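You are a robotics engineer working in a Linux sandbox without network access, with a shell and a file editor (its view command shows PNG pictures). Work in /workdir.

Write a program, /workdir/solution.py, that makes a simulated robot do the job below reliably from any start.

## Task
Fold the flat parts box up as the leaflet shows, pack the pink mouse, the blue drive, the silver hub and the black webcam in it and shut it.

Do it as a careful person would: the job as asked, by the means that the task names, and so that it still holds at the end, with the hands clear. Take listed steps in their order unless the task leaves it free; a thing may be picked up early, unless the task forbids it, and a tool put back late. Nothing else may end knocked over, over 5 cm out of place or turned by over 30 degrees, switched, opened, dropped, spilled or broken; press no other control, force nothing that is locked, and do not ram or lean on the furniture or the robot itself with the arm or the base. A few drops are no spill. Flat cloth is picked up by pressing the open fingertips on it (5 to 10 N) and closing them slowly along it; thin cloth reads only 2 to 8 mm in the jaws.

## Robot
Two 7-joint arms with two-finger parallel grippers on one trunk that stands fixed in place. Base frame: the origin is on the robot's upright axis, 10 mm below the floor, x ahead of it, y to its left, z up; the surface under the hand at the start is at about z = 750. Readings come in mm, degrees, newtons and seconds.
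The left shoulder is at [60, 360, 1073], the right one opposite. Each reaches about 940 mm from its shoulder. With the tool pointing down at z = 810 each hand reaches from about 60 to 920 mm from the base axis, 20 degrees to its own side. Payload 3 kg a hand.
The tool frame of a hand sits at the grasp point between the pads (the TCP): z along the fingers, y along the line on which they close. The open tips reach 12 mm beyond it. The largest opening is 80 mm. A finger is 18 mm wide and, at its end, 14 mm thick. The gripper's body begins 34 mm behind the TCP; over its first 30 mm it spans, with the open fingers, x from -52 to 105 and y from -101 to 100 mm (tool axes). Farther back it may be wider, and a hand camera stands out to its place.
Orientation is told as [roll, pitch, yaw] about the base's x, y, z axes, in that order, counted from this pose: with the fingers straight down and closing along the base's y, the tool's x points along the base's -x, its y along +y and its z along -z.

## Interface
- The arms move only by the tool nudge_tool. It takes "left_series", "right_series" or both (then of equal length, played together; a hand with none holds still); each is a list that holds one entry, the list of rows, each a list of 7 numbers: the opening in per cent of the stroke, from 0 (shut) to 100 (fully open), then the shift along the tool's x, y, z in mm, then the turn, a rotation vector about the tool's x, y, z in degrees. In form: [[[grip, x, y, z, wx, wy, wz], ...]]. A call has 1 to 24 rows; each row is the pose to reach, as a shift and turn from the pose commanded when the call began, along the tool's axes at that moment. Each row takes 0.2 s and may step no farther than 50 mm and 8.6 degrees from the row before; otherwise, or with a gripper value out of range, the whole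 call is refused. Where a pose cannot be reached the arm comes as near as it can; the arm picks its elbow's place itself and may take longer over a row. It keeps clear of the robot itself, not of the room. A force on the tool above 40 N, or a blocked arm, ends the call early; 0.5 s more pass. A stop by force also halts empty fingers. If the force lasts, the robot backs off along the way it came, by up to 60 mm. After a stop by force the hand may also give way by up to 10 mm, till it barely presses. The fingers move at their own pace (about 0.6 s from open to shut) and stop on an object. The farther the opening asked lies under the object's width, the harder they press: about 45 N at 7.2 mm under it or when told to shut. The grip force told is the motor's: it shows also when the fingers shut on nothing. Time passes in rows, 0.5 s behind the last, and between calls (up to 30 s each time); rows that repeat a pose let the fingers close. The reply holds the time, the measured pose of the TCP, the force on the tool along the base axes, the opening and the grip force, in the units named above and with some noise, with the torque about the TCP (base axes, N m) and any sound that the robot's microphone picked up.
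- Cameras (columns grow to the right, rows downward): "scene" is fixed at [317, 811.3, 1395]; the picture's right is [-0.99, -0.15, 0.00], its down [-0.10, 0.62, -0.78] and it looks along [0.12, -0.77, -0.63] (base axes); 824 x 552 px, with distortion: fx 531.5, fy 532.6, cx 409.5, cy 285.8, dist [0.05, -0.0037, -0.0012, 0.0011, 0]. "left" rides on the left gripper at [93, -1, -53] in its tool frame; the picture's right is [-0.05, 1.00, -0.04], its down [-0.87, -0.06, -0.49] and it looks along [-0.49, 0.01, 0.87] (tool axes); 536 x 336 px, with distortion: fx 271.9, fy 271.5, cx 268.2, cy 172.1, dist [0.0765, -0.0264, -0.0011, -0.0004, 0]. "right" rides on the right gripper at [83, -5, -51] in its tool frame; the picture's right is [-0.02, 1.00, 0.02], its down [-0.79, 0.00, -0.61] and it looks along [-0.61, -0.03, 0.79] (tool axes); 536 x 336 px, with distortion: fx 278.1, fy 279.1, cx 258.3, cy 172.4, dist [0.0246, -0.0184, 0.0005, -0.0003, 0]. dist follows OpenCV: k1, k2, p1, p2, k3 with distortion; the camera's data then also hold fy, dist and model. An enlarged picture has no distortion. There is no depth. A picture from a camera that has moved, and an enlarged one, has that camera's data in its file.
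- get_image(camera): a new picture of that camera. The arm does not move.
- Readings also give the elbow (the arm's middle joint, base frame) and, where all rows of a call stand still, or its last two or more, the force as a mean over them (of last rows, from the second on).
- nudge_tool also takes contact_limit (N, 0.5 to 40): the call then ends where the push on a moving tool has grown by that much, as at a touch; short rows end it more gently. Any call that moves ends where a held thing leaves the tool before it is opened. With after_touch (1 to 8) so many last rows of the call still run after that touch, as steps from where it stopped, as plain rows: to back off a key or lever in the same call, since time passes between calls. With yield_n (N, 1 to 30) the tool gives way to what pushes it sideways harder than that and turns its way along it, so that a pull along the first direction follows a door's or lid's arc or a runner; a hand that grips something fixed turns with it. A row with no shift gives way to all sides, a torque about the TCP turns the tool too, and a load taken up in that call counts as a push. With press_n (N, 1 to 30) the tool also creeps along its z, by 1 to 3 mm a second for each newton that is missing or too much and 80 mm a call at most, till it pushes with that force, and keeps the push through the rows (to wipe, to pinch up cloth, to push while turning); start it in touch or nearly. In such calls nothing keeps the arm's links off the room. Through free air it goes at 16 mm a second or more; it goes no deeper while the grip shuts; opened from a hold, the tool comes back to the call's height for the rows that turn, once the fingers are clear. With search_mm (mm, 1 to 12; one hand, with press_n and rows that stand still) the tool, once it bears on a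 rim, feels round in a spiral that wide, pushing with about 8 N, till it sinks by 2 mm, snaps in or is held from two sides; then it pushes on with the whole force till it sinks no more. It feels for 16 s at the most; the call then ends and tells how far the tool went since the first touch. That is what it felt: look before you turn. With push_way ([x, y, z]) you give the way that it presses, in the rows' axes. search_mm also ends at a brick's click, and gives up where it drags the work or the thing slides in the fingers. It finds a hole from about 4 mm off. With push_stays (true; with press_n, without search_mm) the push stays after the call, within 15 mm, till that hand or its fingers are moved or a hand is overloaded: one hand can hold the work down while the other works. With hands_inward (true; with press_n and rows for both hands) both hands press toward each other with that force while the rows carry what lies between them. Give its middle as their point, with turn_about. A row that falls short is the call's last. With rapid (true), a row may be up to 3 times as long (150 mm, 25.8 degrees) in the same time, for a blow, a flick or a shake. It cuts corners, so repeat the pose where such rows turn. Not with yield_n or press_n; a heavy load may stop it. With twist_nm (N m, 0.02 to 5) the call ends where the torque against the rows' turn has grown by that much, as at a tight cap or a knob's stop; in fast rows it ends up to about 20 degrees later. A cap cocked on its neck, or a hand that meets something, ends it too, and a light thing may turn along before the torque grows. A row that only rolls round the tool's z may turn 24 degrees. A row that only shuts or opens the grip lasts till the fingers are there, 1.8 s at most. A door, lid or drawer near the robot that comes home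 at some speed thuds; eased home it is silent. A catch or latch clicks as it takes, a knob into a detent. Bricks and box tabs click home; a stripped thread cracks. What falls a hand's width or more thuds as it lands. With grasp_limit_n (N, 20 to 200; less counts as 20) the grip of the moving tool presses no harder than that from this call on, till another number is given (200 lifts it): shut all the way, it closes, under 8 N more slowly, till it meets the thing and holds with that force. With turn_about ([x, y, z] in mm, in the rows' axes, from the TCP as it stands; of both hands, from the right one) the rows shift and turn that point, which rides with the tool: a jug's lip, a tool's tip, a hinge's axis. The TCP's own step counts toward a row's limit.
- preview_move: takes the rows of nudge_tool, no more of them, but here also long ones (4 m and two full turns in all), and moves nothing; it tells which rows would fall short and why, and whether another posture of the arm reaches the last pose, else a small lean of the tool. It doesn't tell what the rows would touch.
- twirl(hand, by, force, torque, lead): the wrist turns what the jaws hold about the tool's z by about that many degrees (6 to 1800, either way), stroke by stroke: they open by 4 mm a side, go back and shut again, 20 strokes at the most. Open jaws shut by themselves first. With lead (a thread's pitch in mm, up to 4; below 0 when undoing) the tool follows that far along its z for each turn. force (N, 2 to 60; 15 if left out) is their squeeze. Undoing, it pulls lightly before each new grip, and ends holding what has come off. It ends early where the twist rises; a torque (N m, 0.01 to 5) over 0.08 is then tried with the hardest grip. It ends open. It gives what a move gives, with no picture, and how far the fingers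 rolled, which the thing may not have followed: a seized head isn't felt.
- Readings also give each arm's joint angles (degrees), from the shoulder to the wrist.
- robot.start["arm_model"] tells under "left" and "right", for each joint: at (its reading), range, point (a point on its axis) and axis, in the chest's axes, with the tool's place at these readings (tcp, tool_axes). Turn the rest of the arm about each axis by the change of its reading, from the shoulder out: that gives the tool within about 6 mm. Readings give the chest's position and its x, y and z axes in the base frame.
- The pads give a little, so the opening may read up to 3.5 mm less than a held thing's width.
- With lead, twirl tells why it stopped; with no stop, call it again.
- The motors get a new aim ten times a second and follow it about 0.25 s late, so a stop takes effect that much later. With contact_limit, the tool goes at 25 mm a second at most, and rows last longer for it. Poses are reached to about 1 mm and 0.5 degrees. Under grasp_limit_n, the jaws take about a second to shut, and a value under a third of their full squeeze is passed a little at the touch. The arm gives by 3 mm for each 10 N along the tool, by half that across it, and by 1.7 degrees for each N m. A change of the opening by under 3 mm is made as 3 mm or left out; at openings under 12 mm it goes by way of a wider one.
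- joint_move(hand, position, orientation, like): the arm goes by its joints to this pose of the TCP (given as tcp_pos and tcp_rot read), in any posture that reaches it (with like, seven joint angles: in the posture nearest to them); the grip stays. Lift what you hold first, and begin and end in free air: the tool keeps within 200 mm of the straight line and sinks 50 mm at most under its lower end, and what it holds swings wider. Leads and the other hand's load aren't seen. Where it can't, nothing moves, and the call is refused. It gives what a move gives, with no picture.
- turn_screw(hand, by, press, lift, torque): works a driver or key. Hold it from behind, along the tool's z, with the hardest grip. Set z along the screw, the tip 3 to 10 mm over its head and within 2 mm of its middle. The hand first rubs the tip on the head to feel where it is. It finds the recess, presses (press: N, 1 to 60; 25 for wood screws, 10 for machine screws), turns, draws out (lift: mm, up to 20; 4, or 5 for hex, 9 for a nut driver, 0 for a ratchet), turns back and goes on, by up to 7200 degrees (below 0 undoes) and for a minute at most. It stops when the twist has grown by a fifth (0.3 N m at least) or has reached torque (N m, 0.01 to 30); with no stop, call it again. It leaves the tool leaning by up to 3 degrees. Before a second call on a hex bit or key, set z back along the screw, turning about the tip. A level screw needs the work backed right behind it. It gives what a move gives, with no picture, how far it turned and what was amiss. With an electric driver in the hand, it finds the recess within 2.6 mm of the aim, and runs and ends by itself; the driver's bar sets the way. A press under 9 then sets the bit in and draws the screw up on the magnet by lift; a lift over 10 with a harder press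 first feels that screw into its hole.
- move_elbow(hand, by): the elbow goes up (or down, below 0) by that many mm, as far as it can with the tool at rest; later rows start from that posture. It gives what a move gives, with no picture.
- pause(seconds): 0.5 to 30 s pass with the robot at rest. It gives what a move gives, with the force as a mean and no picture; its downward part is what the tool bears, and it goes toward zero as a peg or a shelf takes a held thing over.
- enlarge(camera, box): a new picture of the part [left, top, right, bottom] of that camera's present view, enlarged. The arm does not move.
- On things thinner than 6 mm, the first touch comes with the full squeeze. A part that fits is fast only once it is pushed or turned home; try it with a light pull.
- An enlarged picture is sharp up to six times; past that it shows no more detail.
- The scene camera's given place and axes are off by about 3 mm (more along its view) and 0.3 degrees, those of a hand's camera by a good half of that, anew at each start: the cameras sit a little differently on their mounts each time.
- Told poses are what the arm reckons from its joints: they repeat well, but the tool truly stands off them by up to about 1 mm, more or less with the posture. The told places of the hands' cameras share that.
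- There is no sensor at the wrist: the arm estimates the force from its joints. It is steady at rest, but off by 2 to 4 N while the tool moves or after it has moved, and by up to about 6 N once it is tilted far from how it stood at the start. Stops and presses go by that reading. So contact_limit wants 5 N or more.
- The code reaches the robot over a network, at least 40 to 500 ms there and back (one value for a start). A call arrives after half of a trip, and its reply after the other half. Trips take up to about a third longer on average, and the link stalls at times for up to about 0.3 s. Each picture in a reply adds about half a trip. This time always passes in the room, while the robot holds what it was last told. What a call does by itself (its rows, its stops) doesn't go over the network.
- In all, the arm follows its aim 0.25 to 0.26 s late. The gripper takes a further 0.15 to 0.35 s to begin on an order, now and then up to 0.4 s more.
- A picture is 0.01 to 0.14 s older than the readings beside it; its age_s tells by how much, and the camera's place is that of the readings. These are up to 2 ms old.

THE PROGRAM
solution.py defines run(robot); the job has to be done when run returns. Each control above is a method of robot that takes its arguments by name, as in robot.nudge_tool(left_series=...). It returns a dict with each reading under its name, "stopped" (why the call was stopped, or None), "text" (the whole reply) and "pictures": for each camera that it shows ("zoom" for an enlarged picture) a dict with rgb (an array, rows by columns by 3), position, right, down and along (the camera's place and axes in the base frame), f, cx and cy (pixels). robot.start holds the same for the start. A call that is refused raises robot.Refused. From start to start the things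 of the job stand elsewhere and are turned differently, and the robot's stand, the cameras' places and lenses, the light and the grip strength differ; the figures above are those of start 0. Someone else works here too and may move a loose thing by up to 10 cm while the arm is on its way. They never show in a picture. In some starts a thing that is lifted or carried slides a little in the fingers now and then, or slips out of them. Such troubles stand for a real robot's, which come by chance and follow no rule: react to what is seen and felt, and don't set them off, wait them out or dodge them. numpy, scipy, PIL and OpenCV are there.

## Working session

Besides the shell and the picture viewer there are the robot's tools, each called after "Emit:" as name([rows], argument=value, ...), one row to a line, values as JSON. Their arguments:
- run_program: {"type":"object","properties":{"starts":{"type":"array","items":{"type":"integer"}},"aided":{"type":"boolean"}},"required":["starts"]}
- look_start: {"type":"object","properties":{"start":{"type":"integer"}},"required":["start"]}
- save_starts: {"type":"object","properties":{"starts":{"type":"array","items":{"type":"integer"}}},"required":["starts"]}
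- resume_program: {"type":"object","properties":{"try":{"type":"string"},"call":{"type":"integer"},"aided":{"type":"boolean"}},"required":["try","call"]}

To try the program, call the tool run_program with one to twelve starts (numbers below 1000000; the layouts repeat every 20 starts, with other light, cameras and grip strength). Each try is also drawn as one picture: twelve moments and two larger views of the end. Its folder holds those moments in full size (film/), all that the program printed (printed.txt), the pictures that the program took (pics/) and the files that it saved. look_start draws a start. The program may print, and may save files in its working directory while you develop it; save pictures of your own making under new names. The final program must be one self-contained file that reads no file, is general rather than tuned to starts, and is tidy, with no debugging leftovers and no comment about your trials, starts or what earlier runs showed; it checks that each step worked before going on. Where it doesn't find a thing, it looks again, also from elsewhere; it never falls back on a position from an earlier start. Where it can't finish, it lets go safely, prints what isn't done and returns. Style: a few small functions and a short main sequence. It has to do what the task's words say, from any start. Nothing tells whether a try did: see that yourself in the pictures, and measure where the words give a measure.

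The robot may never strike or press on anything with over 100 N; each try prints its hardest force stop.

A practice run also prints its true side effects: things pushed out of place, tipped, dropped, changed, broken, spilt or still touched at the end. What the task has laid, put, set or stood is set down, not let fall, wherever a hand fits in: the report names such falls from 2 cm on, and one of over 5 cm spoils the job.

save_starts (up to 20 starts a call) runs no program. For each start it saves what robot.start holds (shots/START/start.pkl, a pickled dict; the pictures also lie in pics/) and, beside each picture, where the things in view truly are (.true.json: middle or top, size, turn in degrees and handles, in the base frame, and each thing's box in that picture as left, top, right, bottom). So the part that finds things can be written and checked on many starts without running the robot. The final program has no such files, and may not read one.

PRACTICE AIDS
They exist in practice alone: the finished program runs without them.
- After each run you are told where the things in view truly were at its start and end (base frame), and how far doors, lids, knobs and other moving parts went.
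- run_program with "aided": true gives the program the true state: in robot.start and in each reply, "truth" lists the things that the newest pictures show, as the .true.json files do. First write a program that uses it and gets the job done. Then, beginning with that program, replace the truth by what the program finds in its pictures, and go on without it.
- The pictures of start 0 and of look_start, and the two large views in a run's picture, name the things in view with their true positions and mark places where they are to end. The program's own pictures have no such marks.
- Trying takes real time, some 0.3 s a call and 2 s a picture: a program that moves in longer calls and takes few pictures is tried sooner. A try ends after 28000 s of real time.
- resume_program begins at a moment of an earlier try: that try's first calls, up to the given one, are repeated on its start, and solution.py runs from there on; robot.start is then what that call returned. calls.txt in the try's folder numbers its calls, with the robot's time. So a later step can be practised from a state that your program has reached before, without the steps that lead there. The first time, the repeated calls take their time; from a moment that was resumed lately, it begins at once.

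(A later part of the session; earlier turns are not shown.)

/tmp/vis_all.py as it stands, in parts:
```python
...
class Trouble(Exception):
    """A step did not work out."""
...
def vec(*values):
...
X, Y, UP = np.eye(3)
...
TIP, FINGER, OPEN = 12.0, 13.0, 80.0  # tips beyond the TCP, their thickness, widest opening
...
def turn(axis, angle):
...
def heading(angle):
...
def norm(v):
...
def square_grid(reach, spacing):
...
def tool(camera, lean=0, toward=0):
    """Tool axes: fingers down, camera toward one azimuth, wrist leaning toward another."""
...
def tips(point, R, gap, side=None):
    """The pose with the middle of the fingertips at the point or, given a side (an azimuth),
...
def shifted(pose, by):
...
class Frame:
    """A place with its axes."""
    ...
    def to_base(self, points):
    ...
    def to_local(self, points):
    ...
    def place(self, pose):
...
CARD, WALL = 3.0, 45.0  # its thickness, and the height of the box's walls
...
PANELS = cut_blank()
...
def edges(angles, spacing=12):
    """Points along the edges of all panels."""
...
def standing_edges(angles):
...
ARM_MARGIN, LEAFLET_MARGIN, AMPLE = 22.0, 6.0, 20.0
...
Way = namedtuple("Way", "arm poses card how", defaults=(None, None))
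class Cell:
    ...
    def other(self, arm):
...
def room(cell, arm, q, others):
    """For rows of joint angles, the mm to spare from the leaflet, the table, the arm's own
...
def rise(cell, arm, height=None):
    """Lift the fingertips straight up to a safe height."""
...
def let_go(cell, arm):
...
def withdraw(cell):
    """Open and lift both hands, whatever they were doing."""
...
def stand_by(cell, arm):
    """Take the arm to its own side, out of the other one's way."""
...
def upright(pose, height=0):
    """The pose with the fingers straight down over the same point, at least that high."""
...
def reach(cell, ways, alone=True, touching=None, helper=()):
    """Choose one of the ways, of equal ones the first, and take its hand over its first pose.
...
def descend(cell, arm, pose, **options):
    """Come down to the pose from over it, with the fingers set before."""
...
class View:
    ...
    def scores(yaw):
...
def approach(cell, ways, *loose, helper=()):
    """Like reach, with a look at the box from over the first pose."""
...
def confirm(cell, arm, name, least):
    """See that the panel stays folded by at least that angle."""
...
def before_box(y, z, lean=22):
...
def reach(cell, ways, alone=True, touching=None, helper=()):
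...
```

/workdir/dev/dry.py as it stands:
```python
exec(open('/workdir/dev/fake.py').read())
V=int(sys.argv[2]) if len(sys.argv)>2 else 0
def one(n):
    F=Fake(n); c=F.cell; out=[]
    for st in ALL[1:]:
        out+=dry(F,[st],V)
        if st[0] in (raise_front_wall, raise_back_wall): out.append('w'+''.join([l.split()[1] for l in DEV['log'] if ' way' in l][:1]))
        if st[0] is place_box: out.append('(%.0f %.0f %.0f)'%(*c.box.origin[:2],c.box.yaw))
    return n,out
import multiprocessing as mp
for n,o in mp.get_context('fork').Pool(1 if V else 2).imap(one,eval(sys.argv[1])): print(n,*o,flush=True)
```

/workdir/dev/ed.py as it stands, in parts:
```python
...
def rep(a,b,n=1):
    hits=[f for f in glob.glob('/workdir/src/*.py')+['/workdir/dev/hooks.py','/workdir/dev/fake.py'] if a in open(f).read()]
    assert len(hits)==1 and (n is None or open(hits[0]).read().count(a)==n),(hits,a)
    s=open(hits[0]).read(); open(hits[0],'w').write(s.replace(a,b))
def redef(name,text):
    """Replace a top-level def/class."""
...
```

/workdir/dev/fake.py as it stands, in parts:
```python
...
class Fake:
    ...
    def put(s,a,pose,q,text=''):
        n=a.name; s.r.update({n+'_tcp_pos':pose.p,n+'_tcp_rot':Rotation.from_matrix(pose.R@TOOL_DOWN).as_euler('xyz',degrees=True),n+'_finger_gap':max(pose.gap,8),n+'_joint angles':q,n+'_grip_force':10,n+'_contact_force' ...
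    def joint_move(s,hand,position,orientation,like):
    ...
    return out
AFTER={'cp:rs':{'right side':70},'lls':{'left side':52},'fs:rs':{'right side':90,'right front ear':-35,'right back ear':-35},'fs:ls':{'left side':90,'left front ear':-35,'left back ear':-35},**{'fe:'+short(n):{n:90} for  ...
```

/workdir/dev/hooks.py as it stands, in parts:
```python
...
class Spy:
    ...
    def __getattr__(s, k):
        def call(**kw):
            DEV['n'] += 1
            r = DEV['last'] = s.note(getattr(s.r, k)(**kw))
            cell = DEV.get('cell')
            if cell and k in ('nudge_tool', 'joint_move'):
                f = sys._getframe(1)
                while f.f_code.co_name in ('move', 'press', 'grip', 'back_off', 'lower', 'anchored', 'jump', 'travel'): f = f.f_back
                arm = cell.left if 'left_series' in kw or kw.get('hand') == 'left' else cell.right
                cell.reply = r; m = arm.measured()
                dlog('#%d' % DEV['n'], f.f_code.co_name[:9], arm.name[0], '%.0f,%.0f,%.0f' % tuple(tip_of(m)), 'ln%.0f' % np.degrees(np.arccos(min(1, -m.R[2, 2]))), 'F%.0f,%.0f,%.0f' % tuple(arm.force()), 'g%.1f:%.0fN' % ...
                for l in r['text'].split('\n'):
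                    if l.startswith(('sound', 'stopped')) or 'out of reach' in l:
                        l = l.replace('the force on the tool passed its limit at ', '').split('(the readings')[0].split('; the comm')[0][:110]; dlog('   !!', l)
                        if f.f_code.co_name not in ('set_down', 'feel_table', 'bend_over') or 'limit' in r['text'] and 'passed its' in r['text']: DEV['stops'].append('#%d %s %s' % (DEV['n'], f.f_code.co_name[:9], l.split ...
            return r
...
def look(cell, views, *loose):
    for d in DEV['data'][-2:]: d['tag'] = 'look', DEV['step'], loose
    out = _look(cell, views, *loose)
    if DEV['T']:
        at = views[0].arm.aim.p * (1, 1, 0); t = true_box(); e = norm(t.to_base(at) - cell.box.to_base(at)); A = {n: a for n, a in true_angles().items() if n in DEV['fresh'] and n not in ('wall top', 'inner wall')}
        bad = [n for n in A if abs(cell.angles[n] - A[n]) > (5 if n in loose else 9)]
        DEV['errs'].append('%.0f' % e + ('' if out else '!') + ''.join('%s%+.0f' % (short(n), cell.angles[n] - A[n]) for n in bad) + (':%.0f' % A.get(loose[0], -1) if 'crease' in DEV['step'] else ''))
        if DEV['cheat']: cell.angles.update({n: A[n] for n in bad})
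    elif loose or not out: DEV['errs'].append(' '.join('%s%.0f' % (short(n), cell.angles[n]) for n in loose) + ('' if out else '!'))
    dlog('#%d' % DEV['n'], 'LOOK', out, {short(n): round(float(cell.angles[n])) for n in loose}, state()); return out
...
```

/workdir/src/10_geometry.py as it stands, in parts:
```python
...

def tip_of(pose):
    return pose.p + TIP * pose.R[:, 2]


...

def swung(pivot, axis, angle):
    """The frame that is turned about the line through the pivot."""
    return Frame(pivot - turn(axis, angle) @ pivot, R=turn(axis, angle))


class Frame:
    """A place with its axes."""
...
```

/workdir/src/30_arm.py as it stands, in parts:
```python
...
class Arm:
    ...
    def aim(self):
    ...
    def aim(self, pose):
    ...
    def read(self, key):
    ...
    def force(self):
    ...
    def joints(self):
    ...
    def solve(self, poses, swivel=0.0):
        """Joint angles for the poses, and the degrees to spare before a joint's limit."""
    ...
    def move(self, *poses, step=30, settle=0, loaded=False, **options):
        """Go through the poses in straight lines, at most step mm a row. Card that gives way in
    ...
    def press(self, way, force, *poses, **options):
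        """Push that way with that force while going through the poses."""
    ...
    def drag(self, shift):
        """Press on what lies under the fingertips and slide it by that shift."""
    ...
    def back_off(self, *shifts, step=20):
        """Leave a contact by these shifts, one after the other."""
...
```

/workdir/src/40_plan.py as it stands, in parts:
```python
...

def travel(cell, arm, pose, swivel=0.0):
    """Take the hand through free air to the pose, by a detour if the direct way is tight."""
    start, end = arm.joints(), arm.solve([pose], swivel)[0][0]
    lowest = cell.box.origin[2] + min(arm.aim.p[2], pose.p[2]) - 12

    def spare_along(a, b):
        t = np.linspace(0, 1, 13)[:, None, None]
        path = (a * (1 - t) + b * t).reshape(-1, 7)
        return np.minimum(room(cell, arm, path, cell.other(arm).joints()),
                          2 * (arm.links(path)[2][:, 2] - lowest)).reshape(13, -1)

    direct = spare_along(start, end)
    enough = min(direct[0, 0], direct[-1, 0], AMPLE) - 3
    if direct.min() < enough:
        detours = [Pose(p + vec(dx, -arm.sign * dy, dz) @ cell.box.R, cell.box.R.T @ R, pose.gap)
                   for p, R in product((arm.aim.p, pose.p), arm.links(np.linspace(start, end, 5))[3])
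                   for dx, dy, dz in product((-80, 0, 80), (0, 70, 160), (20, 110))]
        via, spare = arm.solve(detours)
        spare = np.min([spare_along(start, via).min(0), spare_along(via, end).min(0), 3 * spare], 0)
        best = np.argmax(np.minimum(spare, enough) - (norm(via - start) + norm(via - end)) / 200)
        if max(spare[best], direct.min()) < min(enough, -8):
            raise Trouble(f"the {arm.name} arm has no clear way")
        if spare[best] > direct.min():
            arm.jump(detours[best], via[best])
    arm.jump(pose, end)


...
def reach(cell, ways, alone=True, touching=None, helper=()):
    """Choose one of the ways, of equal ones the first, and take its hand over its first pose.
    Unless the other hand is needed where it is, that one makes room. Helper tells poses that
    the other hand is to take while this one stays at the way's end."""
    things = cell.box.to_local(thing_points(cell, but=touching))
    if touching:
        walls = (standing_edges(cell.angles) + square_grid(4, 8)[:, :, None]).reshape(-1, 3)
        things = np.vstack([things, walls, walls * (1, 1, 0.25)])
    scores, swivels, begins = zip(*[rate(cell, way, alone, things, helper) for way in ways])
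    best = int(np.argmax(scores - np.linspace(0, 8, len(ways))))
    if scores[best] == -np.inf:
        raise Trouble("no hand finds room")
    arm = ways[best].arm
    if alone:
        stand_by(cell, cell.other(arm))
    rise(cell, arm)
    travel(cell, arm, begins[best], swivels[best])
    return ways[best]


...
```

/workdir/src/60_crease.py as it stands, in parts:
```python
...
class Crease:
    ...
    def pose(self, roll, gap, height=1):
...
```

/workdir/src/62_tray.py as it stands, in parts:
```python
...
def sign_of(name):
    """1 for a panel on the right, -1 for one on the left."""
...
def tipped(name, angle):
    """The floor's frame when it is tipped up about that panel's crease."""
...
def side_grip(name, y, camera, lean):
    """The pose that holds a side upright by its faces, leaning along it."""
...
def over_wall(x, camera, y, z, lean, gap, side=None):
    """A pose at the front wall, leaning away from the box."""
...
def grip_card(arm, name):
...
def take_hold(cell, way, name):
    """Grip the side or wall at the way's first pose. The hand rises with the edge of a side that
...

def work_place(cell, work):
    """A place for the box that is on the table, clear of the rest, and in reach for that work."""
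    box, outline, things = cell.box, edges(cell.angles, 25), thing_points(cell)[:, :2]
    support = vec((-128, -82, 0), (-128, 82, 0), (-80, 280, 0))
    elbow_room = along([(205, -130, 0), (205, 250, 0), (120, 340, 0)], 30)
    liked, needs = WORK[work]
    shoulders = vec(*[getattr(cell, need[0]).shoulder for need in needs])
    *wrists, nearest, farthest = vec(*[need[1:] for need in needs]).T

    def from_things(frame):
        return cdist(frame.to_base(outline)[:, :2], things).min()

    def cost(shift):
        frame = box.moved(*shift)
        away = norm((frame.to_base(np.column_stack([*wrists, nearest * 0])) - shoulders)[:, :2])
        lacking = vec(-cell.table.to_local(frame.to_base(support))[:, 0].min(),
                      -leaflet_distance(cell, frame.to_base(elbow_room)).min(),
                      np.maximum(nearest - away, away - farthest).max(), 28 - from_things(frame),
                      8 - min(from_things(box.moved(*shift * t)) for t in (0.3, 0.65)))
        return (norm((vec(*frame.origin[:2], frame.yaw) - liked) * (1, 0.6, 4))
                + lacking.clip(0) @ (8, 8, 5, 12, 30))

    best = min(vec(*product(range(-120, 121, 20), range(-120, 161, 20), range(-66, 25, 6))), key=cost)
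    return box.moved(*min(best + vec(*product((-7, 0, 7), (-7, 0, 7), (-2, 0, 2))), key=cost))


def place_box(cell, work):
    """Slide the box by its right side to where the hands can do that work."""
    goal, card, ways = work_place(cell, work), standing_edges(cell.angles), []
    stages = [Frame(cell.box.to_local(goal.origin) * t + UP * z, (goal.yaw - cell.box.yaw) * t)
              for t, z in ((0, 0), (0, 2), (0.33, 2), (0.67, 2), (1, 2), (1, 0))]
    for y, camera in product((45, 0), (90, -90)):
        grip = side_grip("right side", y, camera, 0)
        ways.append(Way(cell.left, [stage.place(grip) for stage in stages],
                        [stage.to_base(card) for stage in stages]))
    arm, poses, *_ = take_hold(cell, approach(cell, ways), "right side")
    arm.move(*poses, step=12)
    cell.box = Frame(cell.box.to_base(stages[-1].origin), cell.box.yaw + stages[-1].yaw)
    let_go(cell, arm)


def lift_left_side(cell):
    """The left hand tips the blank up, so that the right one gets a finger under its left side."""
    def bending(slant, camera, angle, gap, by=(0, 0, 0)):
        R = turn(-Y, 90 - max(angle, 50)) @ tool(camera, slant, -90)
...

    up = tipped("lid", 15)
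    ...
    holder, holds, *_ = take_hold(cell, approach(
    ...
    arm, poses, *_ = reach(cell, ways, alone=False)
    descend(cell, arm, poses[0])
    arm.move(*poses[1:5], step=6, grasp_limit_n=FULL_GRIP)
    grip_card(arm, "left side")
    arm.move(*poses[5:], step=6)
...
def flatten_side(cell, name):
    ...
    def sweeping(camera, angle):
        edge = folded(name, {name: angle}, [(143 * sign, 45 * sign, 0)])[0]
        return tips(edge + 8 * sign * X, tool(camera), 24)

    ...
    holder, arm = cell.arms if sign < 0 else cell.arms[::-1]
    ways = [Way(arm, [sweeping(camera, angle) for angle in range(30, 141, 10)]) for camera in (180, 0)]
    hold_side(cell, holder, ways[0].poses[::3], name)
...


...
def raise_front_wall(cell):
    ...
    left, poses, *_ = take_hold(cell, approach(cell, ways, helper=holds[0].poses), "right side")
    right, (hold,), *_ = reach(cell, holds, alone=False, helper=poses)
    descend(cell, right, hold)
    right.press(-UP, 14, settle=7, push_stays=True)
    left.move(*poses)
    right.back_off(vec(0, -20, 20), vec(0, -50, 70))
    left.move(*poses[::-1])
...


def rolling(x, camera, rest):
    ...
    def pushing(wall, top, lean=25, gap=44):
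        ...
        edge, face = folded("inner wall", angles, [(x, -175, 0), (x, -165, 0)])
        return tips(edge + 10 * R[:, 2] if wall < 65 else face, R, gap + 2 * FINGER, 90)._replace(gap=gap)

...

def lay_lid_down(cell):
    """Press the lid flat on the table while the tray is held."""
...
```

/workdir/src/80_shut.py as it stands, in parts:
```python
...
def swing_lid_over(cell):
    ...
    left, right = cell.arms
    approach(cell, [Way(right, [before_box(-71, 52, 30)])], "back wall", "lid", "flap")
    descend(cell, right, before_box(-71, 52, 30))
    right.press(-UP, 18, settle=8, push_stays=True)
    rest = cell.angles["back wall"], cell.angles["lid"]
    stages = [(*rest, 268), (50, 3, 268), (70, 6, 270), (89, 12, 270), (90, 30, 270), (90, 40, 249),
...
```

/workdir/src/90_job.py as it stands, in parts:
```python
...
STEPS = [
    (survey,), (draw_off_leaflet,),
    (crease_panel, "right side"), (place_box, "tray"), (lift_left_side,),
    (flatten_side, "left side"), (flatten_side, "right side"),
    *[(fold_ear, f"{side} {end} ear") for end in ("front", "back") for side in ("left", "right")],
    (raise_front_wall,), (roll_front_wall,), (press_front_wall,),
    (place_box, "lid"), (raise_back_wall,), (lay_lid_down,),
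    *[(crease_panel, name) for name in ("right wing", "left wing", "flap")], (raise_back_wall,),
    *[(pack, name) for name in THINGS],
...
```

```bash
cd /workdir
git mv 2>/dev/null; mv src/60_crease.py old/60_crease_pinch.py
cat > src/64_lid.py <<'E'
# ---------------------------------------------------------------- the lid's wings and flap

LID_SLOPE = 55.0  # of the lid while its panels are gripped
# Where a panel is gripped, how far it is bent, and the lid's slope by then.
BENDS = {"right wing": ((123, 247), 90, LID_SLOPE), "left wing": ((-123, 247), 90, LID_SLOPE),
         "flap": ((0, 299), 116, 2)}


def ways_to_bend(cell, name):
    """Ways to lift the lid by that panel, grip the panel by its faces and turn it about its crease."""
    def holding(toward, camera, slope, angle, gap, short=0):
        flat = tool(toward + camera, 90, toward)
        R = panel_frame(name, {"back wall": max(slope, LID_SLOPE - angle), name: angle}).R @ flat
        point = vec(*spot, CARD / 2) + short * heading(toward)
        return tips(panel_frame(name, {"back wall": slope, name: angle}).to_base(point), R, gap)

    spot, bend, last_slope = BENDS[name]
    rest = cell.angles["back wall"]
    stages = [(rest, 0, 70, 35), *np.linspace((rest, 0, 70), (LID_SLOPE, 0, 12), 4),
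              *np.linspace((LID_SLOPE, 0, 0), (last_slope, bend, 0), 9), (last_slope, 70, 0)]
    cards = [standing_edges({**cell.angles, "back wall": slope, name: angle}) for slope, angle, *_ in stages]
    return [Way(cell.left, [holding(90 - slant * np.sign(spot[0]), camera, *stage) for stage in stages], cards)
            for slant, camera in product((30, 38), (90, -90))]


def bend_panel(cell, name):
    """The right hand holds the tray while the left one bends a panel of the lid."""
    grips = [Way(cell.right, [over_wall(0, camera, -78, 24, 0, 0)]) for camera in (0, 180)]
    take_hold(cell, approach(cell, grips, "back wall"), "front wall")
    arm, poses, *_ = reach(cell, ways_to_bend(cell, name), alone=False)
    descend(cell, arm, poses[0])
    arm.move(*poses[1:5], step=12)
    grip_card(arm, name)
    arm.move(*poses[5:], step=12)
    arm.grip(50)
    arm.back_off(-30 * arm.aim.R[:, 2])
    _, bend, last_slope = BENDS[name]
    cell.angles.update({name: sprung(bend), "back wall": min(cell.angles["back wall"], last_slope + 8)})
    withdraw(cell)
    confirm(cell, arm, name, sprung(bend) - 15)


def pinching(name, camera, gap, roll=None, height=1):
    """The pose with one fingertip, the anchor, on the lid and the other one at the wing. The hand
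    rolls about the anchor as it shuts."""
    outward, roll = PANELS[name].outward, roll or np.interp(gap, (22, 56), (26, 3))
    cos, sin, _ = heading(roll) * (FINGER + gap / 2)
    return tips(vec((47 + cos) * sign_of(name), 215, height + sin), tool(camera, -roll, outward), gap)


def anchored(arm, name, poses, force, rows):
    """Go through the poses, a few at a time, with the anchor pressed down. The box frame is eased
    sideways so that the table's friction takes a share of the pinch."""
    for first in range(0, len(poses), rows):
        arm.press(-UP, force, *poses[first:first + rows], push_stays=True, grasp_limit_n=20)
        box, excess = arm.cell.box, arm.force() * (1, 1, 0) - sign_of(name) * X * force / 5
        arm.cell.box = Frame(box.to_base(excess / 12), box.yaw)


def fold_wing(cell, name):
    """Pinch the bent wing nearly onto the lid: it springs back to square."""
    card = [standing_edges({**cell.angles, name: 0, "back wall": 0})]
    arm, _, _, camera = approach(cell, [Way(cell.left, [pinching(name, camera, gap) for gap in (68, 22)], card, camera)
                                        for camera in (90, -90)], name)
    poses = [pinching(name, camera, gap) for gap in np.arange(68, 5, -3.1)]
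    descend(cell, arm, shifted(poses[0], 8 * UP))
    arm.move(poses[0], step=3)
    anchored(arm, name, poses[:1] * 5, 14, 5)
    arm.aim = poses[0]
    anchored(arm, name, poses[1:], 16, 2)
    anchored(arm, name, [pinching(name, camera, gap, 26) for gap in range(10, 58, 4)], 12, 4)
    arm.back_off(20 * UP, step=6)
    cell.angles[name] = 90
    confirm(cell, arm, name, 82)


E
python3 - <<'E'
exec(open('/workdir/dev/ed.py').read())
redef('folded','''
def panel_frame(name, angles):
    """The frame that takes the flat panel to its place at these crease angles."""
    frame = Frame((0, 0, 0))
    while (panel := PANELS[name]).parent:
        pivot = heading(panel.outward) * panel.hinge + UP * CARD / 2
        fold = swung(pivot, heading(panel.outward - 90), angles.get(name, 0))
        frame, name = Frame(fold.to_base(frame.origin), R=fold.R @ frame.R), panel.parent
    return frame


def folded(name, angles, points=None):
    """Where points of a panel (its outline if none are given) are at these crease angles."""
    if points is None:
        points = [(*corner, CARD / 2) for corner in PANELS[name].outline]
    return panel_frame(name, angles).to_base(points)


def sprung(angle):
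    """About where a crease comes to rest after it was bent to that angle."""
    return 0.59 * (angle - 12)
''')
redef('swung','''
def swung(pivot, axis, angle):
    """The frame that is turned about the line through the pivot."""
    R = turn(axis, angle)
    return Frame(pivot - R @ pivot, R=R)
''')
rep('def tip_of(pose):','''def finger_back(point, R, gap, side):
    """The pose with the outer edge of the fingertip on that side at the point."""
    return tips(point, R, gap + 2 * FINGER, side)._replace(gap=gap)


def tip_of(pose):''')
rep("return tips(edge + 10 * R[:, 2] if wall < 65 else face, R, gap + 2 * FINGER, 90)._replace(gap=gap)","return finger_back(edge + 10 * R[:, 2] if wall < 65 else face, R, gap, 90)")
rep('def work_place(cell, work):','''def hold_down(cell, way, force):
    """Press on the card at the way's first pose, and keep pressing."""
    descend(cell, way.arm, way.poses[0])
    way.arm.press(-UP, force, settle=8, push_stays=True)


def at_left_edge(camera, angle, below, lean=-1):
    """The pose with the back of a finger at the left side's edge and its tip that far below it."""
    R = tool(camera, lean, 180)
    edge = folded("left side", {"left side": angle}, (-146.5, -12, 0))
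    return finger_back(edge + below * R[:, 2], R, 14, 0)


def rub_edge_up(cell, camera):
    """Push on the flat side's edge and take it up by friction. Where the finger loses it, the
    blank is slid a little, as the table's edge may be in the way."""
    holder, arm = cell.arms
    poses = [at_left_edge(camera, angle, 0.7) for angle in (0, 8, 16, 24, 32, 45)]
    descend(cell, arm, shifted(poses[0], -4.5 * X))
    arm.move(shifted(poses[0], 2 * X), step=3)
    arm.press(X, 16, settle=6)
    arm.aim = poses[0]
    arm.press(X, 16, *poses[1:3], step=3)
    if arm.force()[0] > -5:
        rise(cell, arm)
        holder.drag(-10 * X)
        raise Trouble("the left side's edge slips off")
    arm.press(X, 13, *poses[3:5], step=3)
    arm.move(poses[5], step=4)
    arm.back_off(-35 * X)


def raise_left_side(cell):
    """The left hand holds the blank down while the right one pushes the side upright."""
    ways = [Way(cell.right, [at_left_edge(camera, angle, 9, angle / 4 - 4) for angle in range(15, 100, 10)],
                how=camera) for camera in (-90, 90)]
    holds = [Way(cell.left, [tips(vec(x, 12, CARD + lean / 10), tool(toward + flip, lean, toward), OPEN)])
             for x, lean, toward, flip in product((15, 35), (15, 25), (0, 30), (0, 180))]
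    hold_down(cell, approach(cell, holds, "left side", helper=ways[0].poses[::4]), 26)
    arm, poses, _, camera = reach(cell, ways, alone=False)
    if cell.angles["left side"] < 13:
        rub_edge_up(cell, camera)
    arm.move(shifted(poses[0], vec(-14, 0, 30)), shifted(poses[0], -14 * X), step=15, settle=2)
    arm.move(*[shifted(pose, 2 * X) for pose in poses], step=5)
    arm.back_off(-45 * X)
    cell.angles["left side"] = sprung(92)
    withdraw(cell)
    confirm(cell, cell.left, "left side", 36)


def work_place(cell, work):''')
redef('place_box','''
def place_box(cell, work):
    """Slide the box by a raised side to where the hands can do that work."""
    goal, card, ways = work_place(cell, work), standing_edges(cell.angles), []
    side = "right side" if cell.angles["right side"] > 45 else "left side"
    stages = [Frame(cell.box.to_local(goal.origin) * t + UP * z, (goal.yaw - cell.box.yaw) * t)
              for t, z in ((0, 0), (0, 2), (0.33, 2), (0.67, 2), (1, 2), (1, 0))]
    for arm, y, camera in product(cell.arms, (45, 0), (90, -90)):
        grip = side_grip(side, y, camera, 0)
        ways.append(Way(arm, [stage.place(grip) for stage in stages],
                        [stage.to_base(card) for stage in stages]))
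    arm, poses, *_ = take_hold(cell, approach(cell, ways), side)
    arm.move(*poses, step=12)
    cell.box = Frame(cell.box.to_base(stages[-1].origin), cell.box.yaw + stages[-1].yaw)
    let_go(cell, arm)
''')
redef('lift_left_side','''
def raise_right_side(cell):
    """The left hand keeps the side on the table while the right one tips the floor up and back."""
    angles, hinge = np.linspace(0, 50, 8), -PANELS["left side"].hinge * X
    lifts = [tipped("right side", angle).to_base(hinge) - hinge for angle in angles]
    card = tipped("right side", 50).to_base(edges({"right side": 50, "left side": 40}))
    ways = [Way(cell.right, [shifted(side_grip("left side", -30, *how), lift) for lift in lifts])
            for how in product((-90, 90), (-15, 0, -28))]
    holds = [Way(cell.left, [tips(vec(122, 50, 4 + lean / 3), tool(camera, lean, camera + 90), 14)], [card])
             for camera, lean in product((0, 15, -15), (8, 17, 0))]
    right, poses, *_ = take_hold(cell, approach(cell, ways, helper=holds[0].poses), "left side")
    hold_down(cell, reach(cell, holds, alone=False, helper=poses), 22)
    right.move(*poses, step=15)
    rise(cell, cell.left, 60)
    right.move(*poses[::-1], step=15)
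    cell.angles["right side"] = sprung(50)
    withdraw(cell)
    confirm(cell, cell.left, "right side", 13)
''')
rep('''        edge = folded(name, {name: angle}, [(143 * sign, 45 * sign, 0)])[0]
        return tips(edge + 8 * sign * X, tool(camera), 24)''','''        x, y, z = folded(name, {name: angle}, (143 * sign, 45 * sign, 0))
        lower, wider = vec(13, 3.5) * max(heading(angle)[0], 0)
        return tips(vec(x + (8 + wider) * sign, y, max(z - lower, 2)), tool(camera), 24)''')
rep("for angle in range(30, 141, 10)]) for camera in (180, 0)]","for angle in range(20, 141, 10)]) for camera in (180, 0)]")
rep('''    descend(cell, arm, poses[0])
    arm.move(*poses, step=8)
    for _ in range(6):''','''    descend(cell, arm, shifted(poses[0], 7 * sign * X))
    arm.move(*poses, step=6)
    for _ in range(6):''')
rep('''    right, (hold,), *_ = reach(cell, holds, alone=False, helper=poses)
    descend(cell, right, hold)
    right.press(-UP, 14, settle=7, push_stays=True)
    left.move(*poses)
    right.back_off(''','''    hold_down(cell, reach(cell, holds, alone=False, helper=poses), 14)
    left.move(*poses)
    cell.right.back_off(''')
redef('lay_lid_down','')
rep('''    approach(cell, [Way(right, [before_box(-71, 52, 30)])], "back wall", "lid", "flap")
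    descend(cell, right, before_box(-71, 52, 30))
    right.press(-UP, 18, settle=8, push_stays=True)
''','''    hold_down(cell, approach(cell, [Way(right, [before_box(-71, 52, 30)])], "back wall", "lid", "flap"), 18)
''')
rep('''    (survey,), (draw_off_leaflet,),
    (crease_panel, "right side"), (place_box, "tray"), (lift_left_side,),
    (flatten_side, "left side"), (flatten_side, "right side"),''','''    (survey,), (raise_left_side,), (place_box, "tray"), (raise_right_side,),
    (flatten_side, "right side"), (flatten_side, "left side"),''')
rep('''(raise_back_wall,), (lay_lid_down,),
    *[(crease_panel, name) for name in ("right wing", "left wing", "flap")], (raise_back_wall,),''','''(raise_back_wall,), *[(bend_panel, name) for name in BENDS],
    (fold_wing, "right wing"), (fold_wing, "left wing"), (raise_back_wall,),''')
# travel
rep('''def travel(cell, arm, pose, swivel=0.0):
    """Take the hand through free air to the pose, by a detour if the direct way is tight."""''','''def roomy(cell, arm, pose, swivel):
    """The pose or, where it is too tight for a move by the joints, one beside it."""
    shifts = square_grid(80, 40).reshape(-1, 3)
    q, spare = arm.solve([shifted(pose, by) for by in shifts], swivel)
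    spare = np.minimum(room(cell, arm, q, cell.other(arm).joints()), 10 * spare)
    return shifted(pose, shifts[np.argmax(spare.clip(max=AMPLE) - norm(shifts) / 40)])


def travel(cell, arm, pose, swivel=0.0):
    """Take the hand through free air to the pose: by the joints, and in tight places straight."""
    if room(cell, arm, arm.joints(), cell.other(arm).joints()) < AMPLE:
        arm.move(roomy(cell, arm, arm.aim, arm.joints()[2]))
    swing_to(cell, arm, roomy(cell, arm, pose, swivel), swivel)
    if norm(arm.aim.p - pose.p) > 1:
        arm.move(pose._replace(gap=arm.aim.gap), settle=1)


def swing_to(cell, arm, pose, swivel):
    """Go to the pose by the joints, by a detour if the direct way is tight."""''')
rep('''    best = int(np.argmax(scores - np.linspace(0, 8, len(ways))))
    if scores[best] == -np.inf:
        raise Trouble("no hand finds room")
    arm = ways[best].arm
    if alone:
        stand_by(cell, cell.other(arm))
    rise(cell, arm)
    travel(cell, arm, begins[best], swivels[best])
    return ways[best]
''','''    for k in np.argsort(np.linspace(0, 8, len(ways)) - scores)[:np.isfinite(scores).sum()]:
        if alone:
            stand_by(cell, cell.other(ways[k].arm))
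        rise(cell, ways[k].arm)
        with suppress(Trouble):
            travel(cell, ways[k].arm, begins[k], swivels[k])
            return ways[k]
    raise Trouble("no hand finds room")
''')
rep("AFTER={'cp:rs':{'right side':70},'lls':{'left side':52},","AFTER={'rrs':{'right side':22},'rls':{'left side':47},")
rep("'lld':{'back wall':0},'cp:rw':{'right wing':90},'cp:lw':{'left wing':90},'cp:f':{'flap':60}}","'bp:rw':{'right wing':46},'bp:lw':{'left wing':46},'fw:rw':{'right wing':90},'fw:lw':{'left wing':90},'bp:f':{'flap':60,'back wall':10}}")
E
printf '\n\n' >> src/62_tray.py; python3 - <<'E'
import re,glob
for f in glob.glob('/workdir/src/*.py'):
    s=open(f).read(); s=re.sub(r'\[(\([^\[\]\n]*\)|spot)\]\)\[0\]',r'\1)',s)
    s=s.rstrip('\n')+('\n' if '90_' in f else '\n\n\n'); open(f,'w').write(s)
E
grep -n "folded(" src/*.py | cut -c1-170; cat src/45*.py
```

```text
src/20_blank.py:52:def folded(name, angles, points=None):
src/20_blank.py:66:    outlines = [folded(name, angles) for name in PANELS]
src/20_blank.py:77:    both = [folded(name, angles, [(*corner, z) for z in (0, CARD) for corner in panel.outline])
src/50_look.py:151:    middle = folded(name, cell.angles).mean(0) * (1, 1, 0) + UP * safe_height(cell)
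src/62_tray.py:63:    edge = folded("left side", {"left side": angle}, (-146.5, -12, 0))
src/62_tray.py:176:        x, y, z = folded(name, {name: angle}, (143 * sign, 45 * sign, 0))
src/62_tray.py:204:        return tips(folded(name, {PANELS[name].parent: 90, name: angle}, spot), R, 0)
src/62_tray.py:253:        edge, face = folded("inner wall", angles, [(x, -175, 0), (x, -165, 0)])
src/80_shut.py:6:    return tips(folded("lid", {"back wall": wall, "lid": lid}, (0, y, -9)) + 8 * R[:, 2], R, 70)
src/80_shut.py:15:    _, y, z = folded("flap", {"back wall": 90, "lid": lid, "flap": flap}, (0, 306, 0))
# ---------------------------------------------------------------- pictures

CARD_BROWN = 0.22
MOUNT_SPREAD = vec(1, 1, 2, 0.12, 0.12, 0.12, 0.5)


class View:
    """A picture of a hand's camera, without distortion, and where it was taken from."""

    def __init__(self, arm):
        picture = arm.robot.get_image(camera=arm.name)["pictures"][arm.name]
        self.arm = arm
        self.K = vec((picture["f"], 0, picture["cx"]),
                     (0, picture.get("fy", picture["f"]), picture["cy"]), (0, 0, 1))
        self.told = Frame(picture["position"],
                          R=vec(picture["right"], picture["down"], picture["along"]).T)
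        self.mount(arm.mount)
        rgb, dist = np.float32(picture["rgb"]), np.float32(picture.get("dist", np.zeros(5)))
        self.colour = np.log(cv2.undistort(cv2.GaussianBlur(rgb, (0, 0), 1), self.K, dist) + 6)
        self.seen = np.uint8(cv2.undistort(np.ones(rgb.shape[:2]), self.K, dist) > 0.99)
        self.mask_robot()
        if arm.white is None:
            arm.white = self.table_colour()

    def mask_robot(self):
        hand, other = self.arm.cell.box.place(self.arm.measured()), self.arm.cell.other(self.arm)
        for sign in (-1, 1):
            finger = [(x, sign * (hand.gap / 2 + y), z) for x in (-14, 14)
                      for y, z in ((-4, 16), (18, 16), (31, -30), (-4, -30))]
            pixels = np.int32(self.project(hand.p + finger @ hand.R.T))
            cv2.fillConvexPoly(self.seen, cv2.convexHull(pixels), 0)
        centres, radii = other.balls(other.joints())
        centres = self.camera.to_local(centres[0])
        grazing = np.sqrt(np.maximum(norm(centres) ** 2 - (radii + 6) ** 2, 1))
        self.seen[(self.rays @ centres.T > grazing).any(2)] = 0

    def table_colour(self):
        table = (650, 0, self.arm.cell.box.origin[2]) + square_grid(220, 5) * (1, 2, 1)
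        colours = np.dstack([self.sample(part * self.seen, table) for part in cv2.split(self.colour)])
        return np.median(colours[(np.ptp(colours, axis=2) < 0.25) & (colours[..., 1] > 4)], 0)

    def mount(self, error):
        """Correct the camera's told place by a shift and a turn along its own axes."""
        self.camera = Frame(self.told.to_base(error[:3]), R=self.told.R @ turn(error[3:6], 1))

    def project(self, points):
        rays = self.camera.to_local(points) @ self.K.T
        return rays[..., :2] / np.maximum(rays[..., 2:], 1)

    def sample(self, layer, points, outside=0):
        rows_columns = np.moveaxis(self.project(points), -1, 0)[::-1]
        return ndimage.map_coordinates(layer, rows_columns, float, order=1, cval=outside)

    @cached_property
    def rays(self):
        """The direction of each pixel in the camera's axes."""
        rays = np.dstack([*np.indices(self.seen.shape)[::-1], np.ones(self.seen.shape)])
        rays = rays @ np.linalg.inv(self.K).T
        return rays / norm(rays)[..., None]

    @cached_property
    def tint(self):
        """Brightness, red over green and green over blue, as logarithms against the table."""
        red, green, blue = np.moveaxis(self.colour - self.arm.white, -1, 0)
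        return green, red - green, green - blue

    @cached_property
    def card(self):
        """1 where the picture shows card, -1 where it shows something else, 0 where nothing."""
        _, reddish, yellowish = self.tint
        brown = reddish + yellowish - 2 * np.maximum(reddish - yellowish - 0.1, 0)
        return np.where(cv2.medianBlur(np.float32(brown), 5) > CARD_BROWN, 1, -1) * self.seen

    @cached_property
    def off_card(self):
        """The signed distance in pixels from the edge of the card."""
        outside, inside = (ndimage.distance_transform_edt(part) for part in (self.card < 1, self.card > -1))
        return cv2.GaussianBlur(outside - inside + self.card / 2, (0, 0), 1)


def covered(eye, outlines, points):
    """Which points lie, seen from the eye, within one of the convex outlines."""
    within = np.zeros(len(points), bool)
    for rays in (corners - eye for corners in outlines):
        walls = np.cross(rays, np.roll(rays, -1, 0))
        within |= ((points - eye) @ walls.T * (walls @ rays.mean(0)) > 0).all(1)
    return within


def silhouette(eye, outlines, spacing):
    """Points on the silhouette of the outlines, as mixtures of their corners, and the ways
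    outward from them."""
    corners, mixtures, ways = np.vstack(outlines), [], []
    for own in np.split(np.eye(len(corners)), np.cumsum(list(map(len, outlines[:-1])))):
        for a, b in zip(own, np.roll(own, -1, 0)):
            edge, spoke = (b - a) @ corners, (a - own.mean(0)) @ corners
            way, count = spoke - edge * (spoke @ edge) / (edge @ edge), int(norm(edge) / spacing) + 1
            mixtures += [a + (b - a) * (k + 0.5) / count for k in range(count)]
            ways += [way / norm(way)] * count
    points, ways = mixtures @ corners, np.array(ways)
    free = ~(covered(eye, outlines, points + 0.2 * ways) | covered(eye, outlines, points + 6 * ways))
    return np.array(mixtures)[free], ways[free]


def search(views, outlines, frame, reach, swing):
    """The place within that reach and swing where the outlines best match the card in view."""
    rims = [silhouette(frame.to_local(view.camera.origin), outlines, 25) for view in views]
    while reach > 4:
        steps, band = np.linspace(-reach, reach, 31 if reach > 40 else 9), np.clip(reach / 2, 4, 14)
        shifts = vec(*product(steps, steps, [0]))
        yaws = np.linspace(-swing, swing, max(7, int(swing / 6) * 2 + 1))
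        scores = -np.add.outer(np.abs(yaws) * 3, norm(shifts)) / 1000
        for (k, yaw), (view, (mixtures, ways)) in product(enumerate(yaws), zip(views, rims)):
            points = mixtures @ np.vstack(outlines)
            inner, outer = (view.sample(view.card, frame.moved(0, 0, yaw).to_base(points + by * ways)
                                        + shifts[:, None]) for by in (-band, band))
            scores[k] += (np.maximum(inner, 0) * np.maximum(-outer, 0) + np.minimum(inner, 0) / 2).sum(1)
        k, n = np.unravel_index(scores.argmax(), scores.shape)
        frame = frame.moved(*shifts[n, :2], yaws[k])
        reach, swing = 1.3 * (steps[1] - steps[0]), 1.3 * (yaws[1] - yaws[0])
    return frame


def misfit(view, outlines, frame):
    """A function that tells, for outlines and a frame near the given ones, by how many pixels
    the points of the silhouette miss the card's edge."""
    def points(shape, place):
        return mixtures @ place.to_base(np.vstack(shape))

    mixtures, _ = silhouette(frame.to_local(view.camera.origin), outlines, 5)
    well_seen = cv2.erode(view.seen, np.ones((13, 13)), borderValue=0)
    mixtures = mixtures[view.sample(well_seen, points(outlines, frame)) > 0.5]
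    return lambda *near: view.sample(view.off_card, points(*near), 9) - view.arm.mount[6]


def locate(views, outlines, frame, reach, swing):
    """The frame nearby that fits best, and the share of the silhouette that then fits."""
    frame = search(views, outlines, frame, reach, swing)
    misses = [misfit(view, outlines, frame) for view in views]
    result = least_squares(
        lambda x: np.concatenate([x / (8, 8, 3), *[miss(outlines, frame.moved(*x)) for miss in misses]]),
        np.zeros(3), loss="cauchy")
    return frame.moved(*result.x), np.sum(np.abs(result.fun[3:]) < 2 + reach / 60) / max(len(result.fun), 60)


def coverage(view, outlines, frame):
    """The pixels of card, less the other pixels, within the outlines."""
    within = np.zeros_like(view.seen)
    for corners in outlines:
        cv2.fillConvexPoly(within, np.int32(8 * view.project(frame.to_base(corners))), 1, shift=3)
    return view.card[within > 0].sum()


def gauge(views, frame, angles, name, candidates):
    """Of these angles for a crease, the one that the pictures speak for."""
    def merit(angle):
        outlines = faces({**angles, name: angle})
        return sum(coverage(view, outlines, frame) for view in views) - 3 * abs(angle - angles[name])

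    return max([angles[name], *candidates], key=merit)


def refine(views, frame, angles, names):
    """The box's frame and those crease angles fitted finely, and the share that then fits."""
    def changed(x):
        return {**angles, **{name: angles[name] + by for name, by in zip(names, x[3:])}}

    def residuals(x):
        outlines = faces(changed(x))
        return np.concatenate([x / spread, *[miss(outlines, frame.moved(*x[:3])) for miss in misses]])

    misses, spread = [misfit(view, faces(angles), frame) for view in views], [8, 8, 3] + [3] * len(names)
    result = least_squares(residuals, np.zeros(len(spread)), loss="cauchy", ftol=1e-3, max_nfev=25)
    return frame.moved(*result.x[:3]), changed(result.x), np.mean(np.abs(result.fun) < 2)


def match_box(views, frame, angles, loose):
    """Fit the box to the views from a place and crease angles that are about right, except for
    those of the loose panels."""
    def fit_from(place):
        guess = dict(angles)
        for name in loose:
            guess[name] = gauge(views, place, guess, name, range(-44 if "ear" in name else 0, 98, 4))
        for name in free:
            nearby = guess[name] + vec(-14, -8, -3, 3, 8, 14)
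            guess[name] = min(gauge(views, place, guess, name, nearby), 98)
        return refine(views, *refine(views, place, guess, free)[:2], free)

    free = [name for name in (COVER if angles["inner wall"] else PANELS) if angles[name] or name in loose]
    return max(map(fit_from, (frame, search(views, faces(angles), frame, 40, 8))), key=lambda fit: fit[2])


def calibrate(cell, views):
    """Fit the flat blank's place and both cameras' mounts to pictures from several sides."""
    blank = faces({})
    misses = [misfit(view, blank, cell.box) for view in views]

    def residuals(x):
        cell.left.mount, cell.right.mount = mounts = x[3:].reshape(2, -1)
        for view in views:
            view.mount(view.arm.mount)
        return np.concatenate([*mounts / MOUNT_SPREAD, *[miss(blank, cell.box.moved(*x[:3])) for miss in misses]])

    x = np.zeros(17)
    for loss in ("soft_l1", "cauchy"):
        x = least_squares(residuals, x, loss=loss, max_nfev=40).x
    if np.mean(np.abs(residuals(x)) < 2) < 0.7:
        raise Trouble("the blank's pictures do not agree")
    cell.box = cell.box.moved(*x[:3])
```

```bash
cd /workdir; sed -i "s/n+'_contact_force':(0,0,10)/n+'_contact_force':(-6*(n=='right'),0,10)/" dev/fake.py; sed -i "s/'anchored', 'jump', 'travel')/'anchored', 'jump', 'travel', 'swing_to')/; s/if 'crease' in DEV\['step'\] else ''/if 0 else ''/" dev/hooks.py; export OMP_NUM_THREADS=1; time timeout 570 python3 dev/dry.py "range(20)" 2>&1 | cut -c1-260
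```

```text
0 (464 223 -5) w0 (484 216 -17) w0 w4 s/tuck_fl-9
1 rls/raise_l!room (531 152 -3) w0 (538 165 -13) w0 bp:rw/bend_pa!room w4 s/tuck_fl-9
2 rls/raise_l!room (556 107 -5) w0 (549 127 -13) w0 bp:rw/bend_pa!room w4 s/tuck_fl-9
3 rls/raise_l!room (533 151 -2) rrs/rise-14 w0 (540 151 -14) w0 bp:rw/bend_pa!room w0 s/tuck_fl-9
4 rls/raise_l!room (641 221 -12) rrs/rise-29 rfw/raise_f-13 w0 (621 141 -12) w0 bp:rw/bend_pa!room w4 s/tuck_fl-10
5 rls/raise_l!room (532 205 -3) rfw/raise_f-38 w0 (539 152 -15) w0 bp:rw/bend_pa!room w4 s/tuck_fl-9
6 rls/raise_l!room (534 211 -5) w0 (541 151 -13) w0 bp:rw/bend_pa!room w4 s/tuck_fl-9
7 (482 165 2) w0 (462 252 -6) w0 w4 s/tuck_fl-9
8 (510 148 -2) w0 (510 168 -8) w0 w4 s/tuck_fl-9
9 (447 268 9) w0 (434 281 -7) w0 bp:lw/bend_pa!room w4 s/tuck_fl-9
10 (514 221 1) w0 (534 148 -13) w0 bp:rw/bend_pa!room w4 s/tuck_fl-9
11 (533 210 -2) rfw/raise_f-18 w0 (513 137 -8) w0 w4 s/tuck_fl-9
12 (444 312 13) w0 (404 365 -3) w0 bp:lw/rise-55 w4 p:pm/rise-10 s/tuck_fl-9
13 (533 202 -2) w0 (513 149 -8) w0 w4 s/tuck_fl-9
14 (465 147 4) fe:lbe/descend!reach rfw/raise_f-26 w0 (438 300 -4) w0 bp:lw/bend_pa!room w0 s/tuck_fl-9
15 rls/raise_l!room (556 213 -2) w0 (549 153 -4) w0 w4 s/tuck_fl-9
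16 rls/raise_l!room (513 202 -2) rfw/raise_f-16 w0 (506 149 -4) w0 w0 s/tuck_fl-13
17 rls/raise_l!room (531 149 -3) rrs/rise-14 w0 (538 149 -15) w0 bp:rw/bend_pa!room w4 s/tuck_fl-9
18 (456 322 13) w0 (456 255 -5) w0 bp:lw/bend_pa!room w4 s/tuck_fl-9
19 (516 253 -1) rrs/rise-8 w0 (503 153 -5) w0 w0 s/swing_t!way
real	5m4.377s
user	9m56.035s
sys	0m1.136s
```

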